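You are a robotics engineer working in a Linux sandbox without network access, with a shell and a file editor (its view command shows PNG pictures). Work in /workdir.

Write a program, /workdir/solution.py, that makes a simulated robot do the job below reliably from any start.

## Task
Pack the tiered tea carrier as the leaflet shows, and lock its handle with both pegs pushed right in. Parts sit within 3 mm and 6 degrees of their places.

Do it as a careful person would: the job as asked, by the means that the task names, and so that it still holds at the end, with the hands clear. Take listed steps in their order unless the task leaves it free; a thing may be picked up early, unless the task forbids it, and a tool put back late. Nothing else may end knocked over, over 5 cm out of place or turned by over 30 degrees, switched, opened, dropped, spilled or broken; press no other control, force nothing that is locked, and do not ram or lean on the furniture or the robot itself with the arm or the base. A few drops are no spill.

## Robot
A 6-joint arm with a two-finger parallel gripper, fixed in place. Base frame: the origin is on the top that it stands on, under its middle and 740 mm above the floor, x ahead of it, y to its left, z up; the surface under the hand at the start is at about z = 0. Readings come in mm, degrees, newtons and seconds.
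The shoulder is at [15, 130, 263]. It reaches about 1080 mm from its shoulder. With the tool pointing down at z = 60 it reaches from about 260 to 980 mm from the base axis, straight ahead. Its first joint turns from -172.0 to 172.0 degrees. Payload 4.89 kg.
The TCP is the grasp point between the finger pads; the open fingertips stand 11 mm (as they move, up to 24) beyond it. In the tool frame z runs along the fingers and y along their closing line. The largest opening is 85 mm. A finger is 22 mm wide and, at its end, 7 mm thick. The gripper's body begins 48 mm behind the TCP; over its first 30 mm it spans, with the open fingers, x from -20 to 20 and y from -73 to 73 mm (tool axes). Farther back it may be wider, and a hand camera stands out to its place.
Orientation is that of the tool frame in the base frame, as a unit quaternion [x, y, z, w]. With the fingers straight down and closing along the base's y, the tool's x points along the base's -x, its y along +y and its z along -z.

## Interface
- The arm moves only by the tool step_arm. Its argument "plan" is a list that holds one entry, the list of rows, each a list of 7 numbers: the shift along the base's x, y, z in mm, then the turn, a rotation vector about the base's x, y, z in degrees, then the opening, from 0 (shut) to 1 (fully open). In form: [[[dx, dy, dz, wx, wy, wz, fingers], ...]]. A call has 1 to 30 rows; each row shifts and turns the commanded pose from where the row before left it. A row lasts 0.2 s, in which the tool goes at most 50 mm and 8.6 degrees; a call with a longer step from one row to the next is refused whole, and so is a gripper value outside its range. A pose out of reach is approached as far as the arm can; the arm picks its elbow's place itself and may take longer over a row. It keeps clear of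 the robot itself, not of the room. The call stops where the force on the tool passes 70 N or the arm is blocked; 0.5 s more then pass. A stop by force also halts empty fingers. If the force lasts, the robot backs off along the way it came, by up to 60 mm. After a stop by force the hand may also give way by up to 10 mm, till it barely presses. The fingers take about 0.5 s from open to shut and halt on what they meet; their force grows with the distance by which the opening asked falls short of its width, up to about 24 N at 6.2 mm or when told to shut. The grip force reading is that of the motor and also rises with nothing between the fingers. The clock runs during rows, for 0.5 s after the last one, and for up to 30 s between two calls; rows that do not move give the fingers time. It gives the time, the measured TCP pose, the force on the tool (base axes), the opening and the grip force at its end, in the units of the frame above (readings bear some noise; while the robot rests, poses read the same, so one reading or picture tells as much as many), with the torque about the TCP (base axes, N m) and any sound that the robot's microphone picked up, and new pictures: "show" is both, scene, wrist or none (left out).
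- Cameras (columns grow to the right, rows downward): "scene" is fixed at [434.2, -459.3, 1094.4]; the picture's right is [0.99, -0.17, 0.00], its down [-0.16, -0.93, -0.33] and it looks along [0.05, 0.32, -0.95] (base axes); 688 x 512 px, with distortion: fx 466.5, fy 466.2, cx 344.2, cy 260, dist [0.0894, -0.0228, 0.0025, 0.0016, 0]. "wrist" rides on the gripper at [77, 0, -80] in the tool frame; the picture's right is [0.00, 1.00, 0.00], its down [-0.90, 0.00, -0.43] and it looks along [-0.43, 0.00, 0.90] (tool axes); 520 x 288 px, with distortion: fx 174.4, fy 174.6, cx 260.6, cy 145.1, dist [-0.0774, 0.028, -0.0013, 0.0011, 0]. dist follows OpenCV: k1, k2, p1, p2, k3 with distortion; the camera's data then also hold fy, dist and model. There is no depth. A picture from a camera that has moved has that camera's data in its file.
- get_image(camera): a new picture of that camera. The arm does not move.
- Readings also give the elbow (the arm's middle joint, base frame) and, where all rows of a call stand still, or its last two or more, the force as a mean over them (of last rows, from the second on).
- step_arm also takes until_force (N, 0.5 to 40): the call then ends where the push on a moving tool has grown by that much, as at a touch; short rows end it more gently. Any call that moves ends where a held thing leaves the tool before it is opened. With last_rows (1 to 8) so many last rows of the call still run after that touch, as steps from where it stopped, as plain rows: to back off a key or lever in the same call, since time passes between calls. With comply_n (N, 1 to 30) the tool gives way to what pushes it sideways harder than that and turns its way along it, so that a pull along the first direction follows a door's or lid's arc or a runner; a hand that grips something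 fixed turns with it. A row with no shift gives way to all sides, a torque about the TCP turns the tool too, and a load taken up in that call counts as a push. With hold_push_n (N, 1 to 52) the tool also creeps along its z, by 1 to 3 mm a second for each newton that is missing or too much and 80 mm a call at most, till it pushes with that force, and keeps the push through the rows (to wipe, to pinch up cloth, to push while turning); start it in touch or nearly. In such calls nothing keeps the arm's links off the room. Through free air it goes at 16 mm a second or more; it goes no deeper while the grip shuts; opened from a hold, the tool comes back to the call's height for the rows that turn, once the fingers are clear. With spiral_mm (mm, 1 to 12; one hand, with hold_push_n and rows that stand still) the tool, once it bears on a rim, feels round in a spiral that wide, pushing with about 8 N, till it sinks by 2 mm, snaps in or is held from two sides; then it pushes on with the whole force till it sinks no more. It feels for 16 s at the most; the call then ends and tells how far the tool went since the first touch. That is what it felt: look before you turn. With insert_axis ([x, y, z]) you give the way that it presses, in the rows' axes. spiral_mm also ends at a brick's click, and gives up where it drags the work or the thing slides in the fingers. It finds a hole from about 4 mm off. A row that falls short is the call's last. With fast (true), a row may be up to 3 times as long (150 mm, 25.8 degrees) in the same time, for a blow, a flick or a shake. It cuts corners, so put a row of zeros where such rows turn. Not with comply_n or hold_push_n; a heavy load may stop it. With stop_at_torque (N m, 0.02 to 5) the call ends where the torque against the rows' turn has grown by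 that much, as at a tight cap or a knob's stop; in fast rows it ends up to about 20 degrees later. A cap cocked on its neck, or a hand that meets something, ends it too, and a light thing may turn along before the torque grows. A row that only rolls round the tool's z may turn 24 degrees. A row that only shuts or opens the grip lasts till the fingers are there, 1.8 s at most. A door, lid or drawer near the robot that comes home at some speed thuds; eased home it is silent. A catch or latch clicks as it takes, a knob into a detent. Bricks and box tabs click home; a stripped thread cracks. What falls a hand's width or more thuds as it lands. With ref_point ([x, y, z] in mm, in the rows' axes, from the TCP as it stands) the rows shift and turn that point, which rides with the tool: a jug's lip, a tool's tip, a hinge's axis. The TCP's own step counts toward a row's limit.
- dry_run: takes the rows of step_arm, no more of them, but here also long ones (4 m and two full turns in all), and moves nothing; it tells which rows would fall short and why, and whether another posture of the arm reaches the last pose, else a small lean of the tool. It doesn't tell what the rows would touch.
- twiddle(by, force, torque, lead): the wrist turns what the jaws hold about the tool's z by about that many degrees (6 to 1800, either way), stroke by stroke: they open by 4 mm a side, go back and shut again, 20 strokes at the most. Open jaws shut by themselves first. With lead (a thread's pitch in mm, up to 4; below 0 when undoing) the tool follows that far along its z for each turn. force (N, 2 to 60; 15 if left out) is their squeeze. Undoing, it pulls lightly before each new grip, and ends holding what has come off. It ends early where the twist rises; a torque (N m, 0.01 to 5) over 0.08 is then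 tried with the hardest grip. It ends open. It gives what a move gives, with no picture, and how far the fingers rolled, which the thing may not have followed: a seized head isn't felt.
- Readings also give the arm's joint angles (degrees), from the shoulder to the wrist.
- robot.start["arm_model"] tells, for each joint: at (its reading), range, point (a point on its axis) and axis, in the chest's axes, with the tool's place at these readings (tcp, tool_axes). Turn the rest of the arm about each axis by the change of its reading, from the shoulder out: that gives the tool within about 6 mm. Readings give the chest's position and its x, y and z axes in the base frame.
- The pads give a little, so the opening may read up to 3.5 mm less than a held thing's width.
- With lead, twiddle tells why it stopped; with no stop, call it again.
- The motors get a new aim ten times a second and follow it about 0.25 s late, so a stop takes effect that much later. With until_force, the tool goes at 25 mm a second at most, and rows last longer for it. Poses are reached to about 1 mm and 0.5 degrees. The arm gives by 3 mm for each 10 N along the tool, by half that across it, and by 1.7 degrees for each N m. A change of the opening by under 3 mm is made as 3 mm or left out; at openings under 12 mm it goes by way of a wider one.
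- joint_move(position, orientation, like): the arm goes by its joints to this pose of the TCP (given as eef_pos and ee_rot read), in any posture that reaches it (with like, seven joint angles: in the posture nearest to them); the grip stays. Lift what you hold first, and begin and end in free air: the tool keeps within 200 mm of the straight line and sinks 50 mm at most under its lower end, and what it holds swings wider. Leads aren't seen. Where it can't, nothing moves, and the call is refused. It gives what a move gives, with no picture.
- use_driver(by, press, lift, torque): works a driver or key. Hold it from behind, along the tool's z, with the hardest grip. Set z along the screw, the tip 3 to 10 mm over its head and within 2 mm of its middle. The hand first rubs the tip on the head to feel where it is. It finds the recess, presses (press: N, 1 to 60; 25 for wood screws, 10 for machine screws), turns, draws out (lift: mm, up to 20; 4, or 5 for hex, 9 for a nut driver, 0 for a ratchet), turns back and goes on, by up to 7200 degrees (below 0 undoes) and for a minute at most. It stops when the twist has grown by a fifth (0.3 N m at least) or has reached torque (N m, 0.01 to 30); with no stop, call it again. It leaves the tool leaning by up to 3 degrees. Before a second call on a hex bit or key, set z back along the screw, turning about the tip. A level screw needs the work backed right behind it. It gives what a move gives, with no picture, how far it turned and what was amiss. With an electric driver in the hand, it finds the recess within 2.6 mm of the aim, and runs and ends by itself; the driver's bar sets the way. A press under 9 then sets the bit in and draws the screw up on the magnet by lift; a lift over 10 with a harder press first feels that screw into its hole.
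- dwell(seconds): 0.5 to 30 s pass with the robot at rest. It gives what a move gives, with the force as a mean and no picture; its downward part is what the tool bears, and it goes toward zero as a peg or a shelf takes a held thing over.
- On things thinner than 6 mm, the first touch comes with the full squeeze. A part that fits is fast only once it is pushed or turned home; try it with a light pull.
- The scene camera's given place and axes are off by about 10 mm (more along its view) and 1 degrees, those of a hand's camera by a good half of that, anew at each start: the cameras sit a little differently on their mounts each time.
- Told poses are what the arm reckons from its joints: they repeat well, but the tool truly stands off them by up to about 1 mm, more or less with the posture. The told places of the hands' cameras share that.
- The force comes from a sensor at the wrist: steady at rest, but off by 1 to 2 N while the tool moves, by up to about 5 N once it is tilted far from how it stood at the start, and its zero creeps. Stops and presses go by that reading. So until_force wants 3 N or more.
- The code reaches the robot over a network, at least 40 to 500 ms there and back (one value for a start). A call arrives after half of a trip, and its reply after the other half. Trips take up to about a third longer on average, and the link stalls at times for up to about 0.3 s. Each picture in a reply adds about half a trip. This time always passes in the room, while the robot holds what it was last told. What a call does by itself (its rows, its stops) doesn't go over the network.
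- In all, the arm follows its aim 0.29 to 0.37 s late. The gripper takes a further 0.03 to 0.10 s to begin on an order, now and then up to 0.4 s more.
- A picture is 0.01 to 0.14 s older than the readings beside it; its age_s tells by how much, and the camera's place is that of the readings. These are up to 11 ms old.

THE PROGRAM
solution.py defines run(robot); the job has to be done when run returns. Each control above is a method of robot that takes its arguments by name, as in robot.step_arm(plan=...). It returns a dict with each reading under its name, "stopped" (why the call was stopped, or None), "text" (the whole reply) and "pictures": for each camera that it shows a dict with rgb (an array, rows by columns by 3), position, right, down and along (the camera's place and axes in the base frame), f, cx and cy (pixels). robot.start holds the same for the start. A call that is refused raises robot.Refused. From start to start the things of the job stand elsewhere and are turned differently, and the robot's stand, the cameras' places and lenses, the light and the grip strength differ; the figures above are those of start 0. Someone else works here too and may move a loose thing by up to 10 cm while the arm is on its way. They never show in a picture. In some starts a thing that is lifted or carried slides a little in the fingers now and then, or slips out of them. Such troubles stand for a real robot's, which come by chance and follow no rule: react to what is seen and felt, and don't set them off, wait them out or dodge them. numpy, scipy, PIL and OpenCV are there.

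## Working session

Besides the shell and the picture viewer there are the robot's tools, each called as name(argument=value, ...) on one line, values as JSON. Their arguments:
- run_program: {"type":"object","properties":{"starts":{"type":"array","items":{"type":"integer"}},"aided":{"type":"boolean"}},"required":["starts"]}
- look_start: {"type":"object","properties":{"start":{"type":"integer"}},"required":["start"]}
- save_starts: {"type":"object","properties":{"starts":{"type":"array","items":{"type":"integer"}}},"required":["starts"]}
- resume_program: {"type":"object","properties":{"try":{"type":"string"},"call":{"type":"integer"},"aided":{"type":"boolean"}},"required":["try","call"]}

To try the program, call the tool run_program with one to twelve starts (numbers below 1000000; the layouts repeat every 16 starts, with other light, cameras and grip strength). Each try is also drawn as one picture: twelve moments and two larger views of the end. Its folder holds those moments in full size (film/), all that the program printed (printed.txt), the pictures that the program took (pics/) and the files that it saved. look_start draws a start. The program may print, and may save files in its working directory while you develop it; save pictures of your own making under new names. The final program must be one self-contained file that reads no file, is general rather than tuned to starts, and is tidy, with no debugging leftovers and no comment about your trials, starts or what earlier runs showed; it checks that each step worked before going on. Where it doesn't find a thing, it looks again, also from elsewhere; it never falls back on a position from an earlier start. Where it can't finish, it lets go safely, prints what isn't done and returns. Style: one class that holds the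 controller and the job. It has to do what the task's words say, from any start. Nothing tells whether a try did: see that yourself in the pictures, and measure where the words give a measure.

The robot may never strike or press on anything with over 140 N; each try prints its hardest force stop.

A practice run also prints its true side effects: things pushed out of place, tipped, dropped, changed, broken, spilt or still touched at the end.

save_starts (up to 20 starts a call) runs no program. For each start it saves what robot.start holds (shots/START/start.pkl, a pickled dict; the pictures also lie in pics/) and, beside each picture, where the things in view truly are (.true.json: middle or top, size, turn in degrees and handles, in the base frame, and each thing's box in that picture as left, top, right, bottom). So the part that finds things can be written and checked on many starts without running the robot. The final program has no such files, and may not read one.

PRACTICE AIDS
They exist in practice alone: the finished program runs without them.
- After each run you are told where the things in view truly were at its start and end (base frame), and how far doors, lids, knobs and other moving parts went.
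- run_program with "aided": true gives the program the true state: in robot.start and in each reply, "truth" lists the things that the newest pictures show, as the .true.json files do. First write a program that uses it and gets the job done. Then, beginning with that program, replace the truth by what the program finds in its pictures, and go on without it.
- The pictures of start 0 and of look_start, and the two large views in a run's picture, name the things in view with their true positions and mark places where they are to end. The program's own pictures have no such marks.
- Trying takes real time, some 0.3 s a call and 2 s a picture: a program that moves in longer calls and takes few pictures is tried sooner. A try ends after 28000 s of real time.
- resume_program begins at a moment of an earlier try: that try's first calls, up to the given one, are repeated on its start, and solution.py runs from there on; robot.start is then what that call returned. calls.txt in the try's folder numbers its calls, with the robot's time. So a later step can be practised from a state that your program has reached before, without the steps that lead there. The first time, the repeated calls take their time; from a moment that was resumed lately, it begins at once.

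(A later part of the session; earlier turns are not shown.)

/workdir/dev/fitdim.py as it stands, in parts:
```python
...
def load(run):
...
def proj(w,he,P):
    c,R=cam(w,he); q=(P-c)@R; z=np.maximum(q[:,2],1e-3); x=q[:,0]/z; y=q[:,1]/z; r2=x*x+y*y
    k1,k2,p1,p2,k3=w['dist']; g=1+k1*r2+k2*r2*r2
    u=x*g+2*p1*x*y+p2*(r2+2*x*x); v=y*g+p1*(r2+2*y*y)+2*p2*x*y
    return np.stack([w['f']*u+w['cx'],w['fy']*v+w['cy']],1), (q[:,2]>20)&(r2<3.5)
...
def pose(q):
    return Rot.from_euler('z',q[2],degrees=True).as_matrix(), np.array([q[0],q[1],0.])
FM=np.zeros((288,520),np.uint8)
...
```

View /workdir/v/a.png

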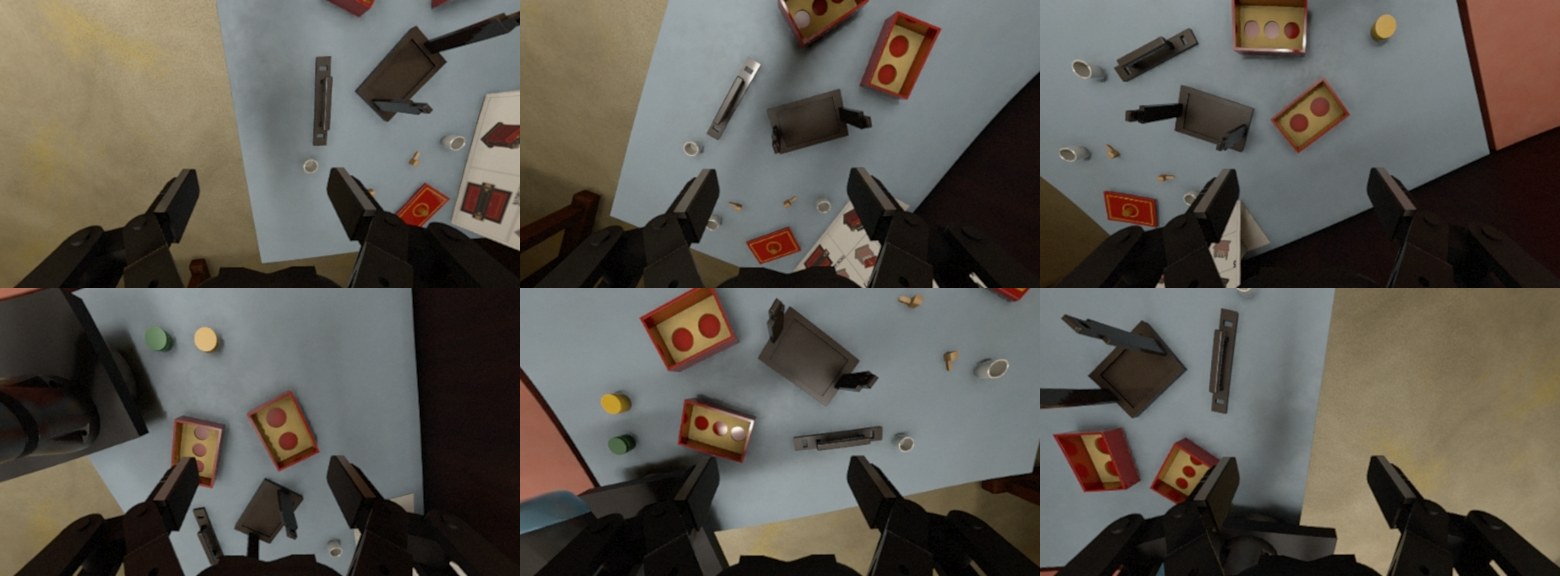

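run_program(starts=[24,25,26,27,28,29,30,31], aided=true)

```text
start 24: the program ran to its end; ended at 19 s after 6 calls; force stops 0; side effects: none; picture: runs/007_start24/film.png
truly, at the start (base frame, mm): carrier frame middle [497.0, 329.0, 84.0], turned -140.0 degrees; caddy tier middle [210.0, 520.0, 26.0], turned -119.0 degrees; green tea caddy middle [60.0, 343.0, 17.0], turned -7.0 degrees; yellow tea caddy middle [61.0, 465.0, 17.0], turned -73.0 degrees; cup tier middle [229.0, 228.0, 26.0], turned -23.0 degrees; tasting cup middle [812.0, 147.0, 17.0], turned -125.0 degrees; tasting cup middle [880.0, 295.0, 17.0], turned 162.0 degrees; tasting cup middle [563.0, 69.0, 17.0], turned -153.0 degrees; carrier lid middle [718.0, 331.0, 16.0], turned -93.0 degrees; carrier handle middle [391.0, 74.0, 26.0], turned 12.0 degrees; locking peg middle [624.0, 192.0, 10.0], turned -174.0 degrees; locking peg middle [736.0, 133.0, 10.0], turned -61.0 degrees; tea carrier leaflet middle [629.0, 627.0, 133.0], turned -3.0 degrees
truly, at the end (base frame, mm): carrier frame middle [497.0, 329.0, 84.0], turned -140.0 degrees; caddy tier middle [210.0, 520.0, 26.0], turned -119.0 degrees; green tea caddy middle [60.0, 343.0, 17.0], turned -7.0 degrees; yellow tea caddy middle [61.0, 465.0, 17.0], turned -73.0 degrees; cup tier middle [229.0, 228.0, 26.0], turned -23.0 degrees; tasting cup middle [812.0, 147.0, 17.0], turned -125.0 degrees; tasting cup middle [880.0, 295.0, 17.0], turned 162.0 degrees; tasting cup middle [563.0, 69.0, 17.0], turned -153.0 degrees; carrier lid middle [718.0, 331.0, 16.0], turned -93.0 degrees; carrier handle middle [391.0, 74.0, 26.0], turned 12.0 degrees; locking peg middle [624.0, 192.0, 10.0], turned -174.0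 degrees; locking peg middle [736.0, 133.0, 10.0], turned -61.0 degrees

start 25: the program ran to its end; ended at 21 s after 6 calls; force stops 0; side effects: none; picture: runs/007_start25/film.png
truly, at the start (base frame, mm): carrier frame middle [701.0, -173.0, 84.0], turned -54.0 degrees; caddy tier middle [566.0, 44.0, 26.0], turned -12.0 degrees; yellow tea caddy middle [422.0, 186.0, 17.0], turned 63.0 degrees; cup tier middle [249.0, -52.0, 26.0], turned -27.0 degrees; tasting cup middle [500.0, -305.0, 17.0], turned 56.0 degrees; tasting cup middle [913.0, -482.0, 17.0], turned 102.0 degrees; tasting cup middle [548.0, -468.0, 17.0], turned 17.0 degrees; carrier lid middle [828.0, -355.0, 16.0], turned -124.0 degrees; carrier handle middle [376.0, -377.0, 26.0], turned 151.0 degrees; locking peg middle [550.0, -189.0, 10.0], turned -132.0 degrees; locking peg middle [653.0, -470.0, 10.0], turned 22.0 degrees; tea carrier leaflet middle [950.0, -112.0, 133.0], turned -43.0 degrees
truly, at the end (base frame, mm): carrier frame middle [701.0, -173.0, 84.0], turned -54.0 degrees; caddy tier middle [566.0, 44.0, 26.0], turned -12.0 degrees; green tea caddy middle [289.0, 133.0, 17.0], turned -165.0 degrees; yellow tea caddy middle [422.0, 186.0, 17.0], turned 63.0 degrees; cup tier middle [249.0, -52.0, 26.0], turned -27.0 degrees; tasting cup middle [500.0, -305.0, 17.0], turned 56.0 degrees; tasting cup middle [913.0, -482.0, 17.0], turned 102.0 degrees; tasting cup middle [548.0, -468.0, 17.0], turned 17.0 degrees; carrier lid middle [828.0, -355.0, 16.0], turned -124.0 degrees; carrier handle middle [376.0, -377.0, 26.0], turned 151.0 degrees; locking peg middle [550.0, -189.0, 10.0], turned -132.0 degrees; locking peg middle [653.0, -470.0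, 10.0], turned 22.0 degrees

start 26: the program ran to its end; ended at 20 s after 6 calls; force stops 0; side effects: none; picture: runs/007_start26/film.png
truly, at the start (base frame, mm): carrier frame middle [657.0, 384.0, 84.0], turned 85.0 degrees; caddy tier middle [303.0, 432.0, 26.0], turned -130.0 degrees; green tea caddy middle [-6.0, 252.0, 17.0], turned -24.0 degrees; yellow tea caddy middle [33.0, 354.0, 17.0], turned 132.0 degrees; cup tier middle [206.0, 172.0, 26.0], turned -25.0 degrees; tasting cup middle [871.0, 12.0, 17.0], turned 20.0 degrees; tasting cup middle [853.0, 318.0, 17.0], turned -140.0 degrees; tasting cup middle [910.0, 200.0, 17.0], turned -65.0 degrees; carrier lid middle [671.0, 36.0, 16.0], turned -162.0 degrees; carrier handle middle [479.0, 149.0, 26.0], turned 76.0 degrees; locking peg middle [635.0, 178.0, 10.0], turned -100.0 degrees; locking peg middle [791.0, 281.0, 10.0], turned 59.0 degrees
truly, at the end (base frame, mm): carrier frame middle [657.0, 384.0, 84.0], turned 85.0 degrees; caddy tier middle [303.0, 432.0, 26.0], turned -130.0 degrees; green tea caddy middle [-6.0, 252.0, 17.0], turned -24.0 degrees; yellow tea caddy middle [33.0, 354.0, 17.0], turned 132.0 degrees; cup tier middle [206.0, 172.0, 26.0], turned -25.0 degrees; tasting cup middle [871.0, 12.0, 17.0], turned 20.0 degrees; tasting cup middle [853.0, 318.0, 17.0], turned -140.0 degrees; tasting cup middle [910.0, 200.0, 17.0], turned -65.0 degrees; carrier lid middle [671.0, 36.0, 16.0], turned -162.0 degrees; carrier handle middle [479.0, 149.0, 26.0], turned 76.0 degrees; locking peg middle [635.0, 178.0, 10.0], turned -100.0 degrees; locking peg middle [791.0, 281.0, 10.0], turned 59.0 degrees

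start 27: the program ran to its end; ended at 18 s after 6 calls; force stops 0; side effects: none; picture: runs/007_start27/film.png
truly, at the start (base frame, mm): carrier frame middle [378.0, 370.0, 84.0], turned 98.0 degrees; caddy tier middle [150.0, 360.0, 26.0], turned 2.0 degrees; green tea caddy middle [-45.0, 277.0, 17.0], turned 85.0 degrees; yellow tea caddy middle [301.0, 548.0, 17.0], turned 138.0 degrees; cup tier middle [124.0, 194.0, 26.0], turned 17.0 degrees; tasting cup middle [557.0, -19.0, 17.0], turned -173.0 degrees; tasting cup middle [871.0, 255.0, 17.0], turned 61.0 degrees; tasting cup middle [508.0, 236.0, 17.0], turned 177.0 degrees; carrier lid middle [808.0, 412.0, 16.0], turned -103.0 degrees; carrier handle middle [366.0, 101.0, 26.0], turned 126.0 degrees; locking peg middle [573.0, 265.0, 10.0], turned 178.0 degrees; locking peg middle [645.0, 353.0, 10.0], turned -30.0 degrees
truly, at the end (base frame, mm): carrier frame middle [378.0, 370.0, 84.0], turned 98.0 degrees; caddy tier middle [150.0, 360.0, 26.0], turned 2.0 degrees; green tea caddy middle [-45.0, 277.0, 17.0], turned 85.0 degrees; yellow tea caddy middle [301.0, 548.0, 17.0], turned 138.0 degrees; cup tier middle [124.0, 194.0, 26.0], turned 17.0 degrees; tasting cup middle [557.0, -19.0, 17.0], turned -173.0 degrees; tasting cup middle [871.0, 255.0, 17.0], turned 61.0 degrees; tasting cup middle [508.0, 236.0, 17.0], turned 177.0 degrees; carrier lid middle [808.0, 412.0, 16.0], turned -103.0 degrees; carrier handle middle [366.0, 101.0, 26.0], turned 126.0 degrees; locking peg middle [573.0, 265.0, 10.0], turned 178.0 degrees; locking peg middle [645.0, 353.0, 10.0], turned -30.0 degrees

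start 28: the program ran to its end; ended at 20 s after 6 calls; force stops 0; side effects: none; picture: runs/007_start28/film.png
truly, at the start (base frame, mm): carrier frame middle [428.0, -41.0, 84.0], turned -26.0 degrees; caddy tier middle [473.0, 290.0, 26.0], turned -118.0 degrees; green tea caddy middle [129.0, 190.0, 17.0], turned -134.0 degrees; yellow tea caddy middle [262.0, 321.0, 17.0], turned 43.0 degrees; cup tier middle [256.0, 94.0, 26.0], turned -32.0 degrees; tasting cup middle [636.0, -320.0, 17.0], turned 27.0 degrees; tasting cup middle [791.0, -181.0, 17.0], turned -87.0 degrees; tasting cup middle [802.0, -339.0, 17.0], turned -3.0 degrees; carrier lid middle [647.0, -101.0, 16.0], turned 49.0 degrees; carrier handle middle [298.0, -189.0, 26.0], turned -14.0 degrees; locking peg middle [422.0, -270.0, 10.0], turned 56.0 degrees; locking peg middle [698.0, -238.0, 10.0], turned 156.0 degrees
truly, at the end (base frame, mm): carrier frame middle [428.0, -41.0, 84.0], turned -26.0 degrees; caddy tier middle [473.0, 290.0, 26.0], turned -118.0 degrees; yellow tea caddy middle [262.0, 321.0, 17.0], turned 43.0 degrees; cup tier middle [256.0, 94.0, 26.0], turned -32.0 degrees; tasting cup middle [636.0, -320.0, 17.0], turned 27.0 degrees; tasting cup middle [791.0, -181.0, 17.0], turned -87.0 degrees; tasting cup middle [802.0, -339.0, 17.0], turned -3.0 degrees; carrier lid middle [647.0, -101.0, 16.0], turned 49.0 degrees; carrier handle middle [298.0, -189.0, 26.0], turned -14.0 degrees; locking peg middle [422.0, -270.0, 10.0], turned 56.0 degrees; locking peg middle [698.0, -238.0, 10.0], turned 156.0 degrees

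start 29: the program ran to its end; ended at 18 s after 6 calls; force stops 0; side effects: none; picture: runs/007_start29/film.png
truly, at the start (base frame, mm): carrier frame middle [467.0, -342.0, 84.0], turned -95.0 degrees; caddy tier middle [656.0, -527.0, 26.0], turned -60.0 degrees; green tea caddy middle [821.0, -413.0, 17.0], turned 68.0 degrees; yellow tea caddy middle [940.0, -292.0, 17.0], turned 61.0 degrees; cup tier middle [743.0, -191.0, 26.0], turned -171.0 degrees; tasting cup middle [350.0, -196.0, 17.0], turned 61.0 degrees; tasting cup middle [131.0, -292.0, 17.0], turned 116.0 degrees; tasting cup middle [249.0, -384.0, 17.0], turned -86.0 degrees; carrier lid middle [293.0, -59.0, 16.0], turned 179.0 degrees; carrier handle middle [509.0, -132.0, 26.0], turned 24.0 degrees; locking peg middle [359.0, -332.0, 10.0], turned 106.0 degrees; locking peg middle [269.0, -325.0, 10.0], turned 77.0 degrees
truly, at the end (base frame, mm): carrier frame middle [467.0, -342.0, 84.0], turned -95.0 degrees; cup tier middle [743.0, -191.0, 26.0], turned -171.0 degrees; tasting cup middle [350.0, -196.0, 17.0], turned 61.0 degrees; tasting cup middle [131.0, -292.0, 17.0], turned 116.0 degrees; tasting cup middle [249.0, -384.0, 17.0], turned -86.0 degrees; carrier lid middle [293.0, -59.0, 16.0], turned 179.0 degrees; carrier handle middle [509.0, -132.0, 26.0], turned 24.0 degrees; locking peg middle [359.0, -332.0, 10.0], turned 106.0 degrees; locking peg middle [269.0, -325.0, 10.0], turned 77.0 degrees; tea carrier leaflet middle [257.0, -561.0, 133.0], turned 180.0 degrees
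time_s: 17.9
eef_pos: [109.5, -396.9, 340.5]
ee_rot: [0.853, -0.514, 0.075, 0.043]
wrist_force: [0.8, 0.3, 0.7]
torque: [-0.01, 0.12, -0.04]
opening: 85.3
grasp_force: 0.1
joint angles: [-107.1, -19.8, 0.0, 124.0, 111.2, 82.8, 135.4]
elbow: [109.2, 135.0, 663.0]
out of reach, approached as far as th

start 30: the program ran to its end; ended at 17 s after 6 calls; force stops 0; side effects: none; picture: runs/007_start30/film.png
truly, at the start (base frame, mm): carrier frame middle [514.0, 9.0, 84.0], turned -160.0 degrees; caddy tier middle [400.0, 208.0, 26.0], turned -9.0 degrees; green tea caddy middle [241.0, -113.0, 17.0], turned -2.0 degrees; yellow tea caddy middle [228.0, 290.0, 17.0], turned 164.0 degrees; cup tier middle [231.0, 77.0, 26.0], turned -51.0 degrees; tasting cup middle [816.0, -241.0, 17.0], turned -61.0 degrees; tasting cup middle [705.0, -436.0, 17.0], turned -153.0 degrees; tasting cup middle [842.0, -436.0, 17.0], turned 40.0 degrees; carrier lid middle [660.0, -127.0, 16.0], turned -158.0 degrees; carrier handle middle [329.0, -205.0, 26.0], turned 38.0 degrees; locking peg middle [412.0, -312.0, 10.0], turned 104.0 degrees; locking peg middle [566.0, -401.0, 10.0], turned -167.0 degrees
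truly, at the end (base frame, mm): carrier frame middle [514.0, 9.0, 84.0], turned -160.0 degrees; caddy tier middle [400.0, 208.0, 26.0], turned -9.0 degrees; green tea caddy middle [241.0, -113.0, 17.0], turned -2.0 degrees; yellow tea caddy middle [228.0, 290.0, 17.0], turned 164.0 degrees; cup tier middle [231.0, 77.0, 26.0], turned -51.0 degrees; tasting cup middle [816.0, -241.0, 17.0], turned -61.0 degrees; tasting cup middle [705.0, -436.0, 17.0], turned -153.0 degrees; tasting cup middle [842.0, -436.0, 17.0], turned 40.0 degrees; carrier lid middle [660.0, -127.0, 16.0], turned -158.0 degrees; carrier handle middle [329.0, -205.0, 26.0], turned 38.0 degrees; locking peg middle [412.0, -312.0, 10.0], turned 104.0 degrees; locking peg middle [566.0, -401.0, 10.0], turned -167.0 degrees

start 31: the program ran to its end; ended at 20 s after 6 calls; force stops 0; side effects: none; picture: runs/007_start31/film.png
truly, at the start (base frame, mm): carrier frame middle [434.0, 298.0, 84.0], turned -34.0 degrees; caddy tier middle [197.0, 303.0, 26.0], turned -3.0 degrees; green tea caddy middle [0.0, 160.0, 17.0], turned -102.0 degrees; yellow tea caddy middle [163.0, 418.0, 17.0], turned 12.0 degrees; cup tier middle [202.0, 102.0, 26.0], turned -10.0 degrees; tasting cup middle [600.0, 36.0, 17.0], turned 164.0 degrees; tasting cup middle [949.0, 106.0, 17.0], turned 38.0 degrees; tasting cup middle [538.0, 443.0, 17.0], turned 176.0 degrees; carrier lid middle [737.0, 256.0, 16.0], turned -162.0 degrees; carrier handle middle [428.0, 46.0, 26.0], turned 2.0 degrees; locking peg middle [590.0, 198.0, 10.0], turned -137.0 degrees; locking peg middle [844.0, 102.0, 10.0], turned 151.0 degrees; tea carrier leaflet middle [616.0, 593.0, 133.0], turned -3.0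 degrees
truly, at the end (base frame, mm): carrier frame middle [434.0, 298.0, 84.0], turned -34.0 degrees; caddy tier middle [197.0, 303.0, 26.0], turned -3.0 degrees; yellow tea caddy middle [163.0, 418.0, 17.0], turned 12.0 degrees; cup tier middle [202.0, 102.0, 26.0], turned -10.0 degrees; tasting cup middle [600.0, 36.0, 17.0], turned 164.0 degrees; tasting cup middle [949.0, 106.0, 17.0], turned 38.0 degrees; tasting cup middle [538.0, 443.0, 17.0], turned 176.0 degrees; carrier lid middle [737.0, 256.0, 16.0], turned -162.0 degrees; carrier handle middle [428.0, 46.0, 26.0], turned 2.0 degrees; locking peg middle [590.0, 198.0, 10.0], turned -137.0 degrees; locking peg middle [844.0, 102.0, 10.0], turned 151.0 degrees
```

```bash
cd /workdir/dev; cat > data.py <<'EOF'
import pickle,glob,json,numpy as np
def survey(s):
    f=glob.glob(f'/workdir/runs/00[67]_start{s}/shots.pkl')[0]
    return pickle.load(open(f,'rb'))
def layout(s):
    S=survey(16+s%16); out=[]
    for r in S:
        for t in r['truth']:
            if not any(o['name']==t['name'] and np.linalg.norm(np.subtract(o['centre'],t['centre']))<10 for o in out): out.append(t)
    return out
EOF
cat > t6.py <<'EOF'
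from fitdim import *
from data import *
import collections
st=collections.defaultdict(list)
for s in range(16,32):
    S=survey(s); L=layout(s); tb=[]
    lf=[t for t in L if 'leaflet' in t['name']]
    for r in S[1:]:
        w=dict(r['pictures']['wrist']); w['R']=np.stack([w['right'],w['down'],w['along']],1)
        lg=np.log(cv2.GaussianBlur(w['rgb'].astype(np.float32),(0,0),0.8)+8)
        f=np.dstack([lg[...,0]-lg[...,1],lg[...,2]-lg[...,1],lg.mean(2)])
        px=f[FM==0]; px=px[px[:,2]>np.percentile(px[:,2],90)-0.8]; d=px[:,1]-px[:,0]; lo,hi=np.percentile(d,[70,92]); t=np.median(px[(d>=lo)&(d<=hi)],0); tb.append(t); f=f-t
        for o in L:
            P={'carrier frame':[(0,0,14),(30,20,14),(-30,-20,14)],'caddy tier':[(0,20,14),(0,-20,14)],'green tea caddy':[(0,0,33)],'yellow tea caddy':[(0,0,33)],'tasting cup':[(0,0,30)],'carrier lid':[(45,0,13),(-45,0,13)],'carrier handle':[(0,0,50),(72,0,12),(-72,0,12)],'locking peg':[(12,0,15)]}.get(o['name'])
            if P is None: continue
            R,tt=pose([*o['centre'][:2],o['yaw']]); uv,ok=proj(w,np.zeros(6),np.array(P,float)@R.T+tt)
            for u in uv[ok].round().astype(int):
                if 3<u[0]<517 and 3<u[1]<285 and not FM[u[1],u[0]]:
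                    if o['name']=='locking peg':
                        q=f[u[1]-3:u[1]+4,u[0]-3:u[0]+4].reshape(-1,3); st[o['name']].append(q[np.argsort(q[:,1])[3]])
                    else: st[o['name']].append(f[u[1],u[0]])
    tb=np.array(tb); print(s,tb.mean(0).round(2),tb.std(0).round(3),len(L),[(t['centre'][:2],t['yaw']) for t in lf])
for k,v in st.items(): print(k,len(v),np.percentile(v,[3,10,50,90,97],axis=0).T.round(2).tolist())
EOF
python3 t6.py
```

```text
16 [-0.09 -0.01  4.89] [0.002 0.004 0.077] 12 []
17 [-0.08 -0.01  4.86] [0.001 0.001 0.086] 12 []
18 [-0.08 -0.02  4.78] [0.002 0.004 0.022] 12 []
19 [-0.08  0.02  4.75] [0.002 0.001 0.049] 12 []
20 [-0.08  0.01  4.85] [0.001 0.001 0.054] 12 []
21 [-0.02 -0.07  4.66] [0.001 0.001 0.047] 12 []
22 [-0.12 -0.04  4.82] [0.002 0.003 0.05 ] 12 []
23 [-0.06 -0.04  4.75] [0.002 0.003 0.047] 12 []
24 [-0.09  0.03  4.72] [0.002 0.002 0.038] 13 [([629.0, 627.0], -3.0)]
25 [-0.05 -0.05  4.78] [0.001 0.001 0.071] 13 [([950.0, -112.0], -43.0)]
26 [-0.03 -0.02  4.91] [0.002 0.002 0.072] 12 []
27 [-0.06 -0.04  4.81] [0.002 0.003 0.02 ] 12 []
28 [-0.03 -0.03  4.96] [0.002 0.004 0.055] 12 []
29 [-0.09  0.04  5.12] [0.001 0.001 0.101] 13 [([257.0, -561.0], 180.0)]
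30 [-0.07 -0.02  4.76] [0.001 0.002 0.056] 12 []
31 [-0.14  0.02  4.75] [0.001 0.001 0.071] 13 [([616.0, 593.0], -3.0)]
carrier frame 282 [[0.1, 0.15, 0.24, 0.31, 0.33], [-0.33, -0.31, -0.22, -0.12, -0.08], [-1.57, -1.43, -1.15, -0.68, -0.43]]
tasting cup 146 [[0.08, 0.09, 0.13, 0.15, 0.16], [-0.22, -0.2, -0.16, -0.1, -0.08], [-0.71, -0.54, -0.35, 0.04, 0.13]]
carrier lid 133 [[0.79, 1.16, 1.6, 1.83, 1.9], [-0.8, -0.57, -0.45, -0.28, -0.16], [-1.53, -1.47, -1.18, -0.8, -0.62]]
carrier handle 234 [[0.08, 0.11, 0.16, 0.22, 0.24], [-0.26, -0.22, -0.13, -0.07, -0.05], [-1.38, -1.22, -0.73, -0.16, 0.17]]
locking peg 146 [[0.23, 0.28, 0.32, 0.35, 0.38], [-0.59, -0.54, -0.43, -0.34, -0.23], [-1.04, -0.84, -0.29, 0.0, 0.09]]
caddy tier 157 [[0.28, 0.28, 0.3, 0.49, 1.11], [-0.69, -0.65, -0.6, -0.55, -0.1], [-1.11, -0.35, -0.12, -0.01, 0.03]]
green tea caddy 45 [[-0.55, -0.5, -0.23, -0.08, -0.06], [-0.7, -0.62, -0.41, -0.25, -0.23], [-0.75, -0.69, -0.33, 0.11, 0.16]]
yellow tea caddy 56 [[0.28, 0.3, 0.35, 0.36, 0.37], [-2.02, -1.89, -1.23, -0.56, -0.48], [-0.6, -0.52, -0.18, 0.27, 0.35]]
```

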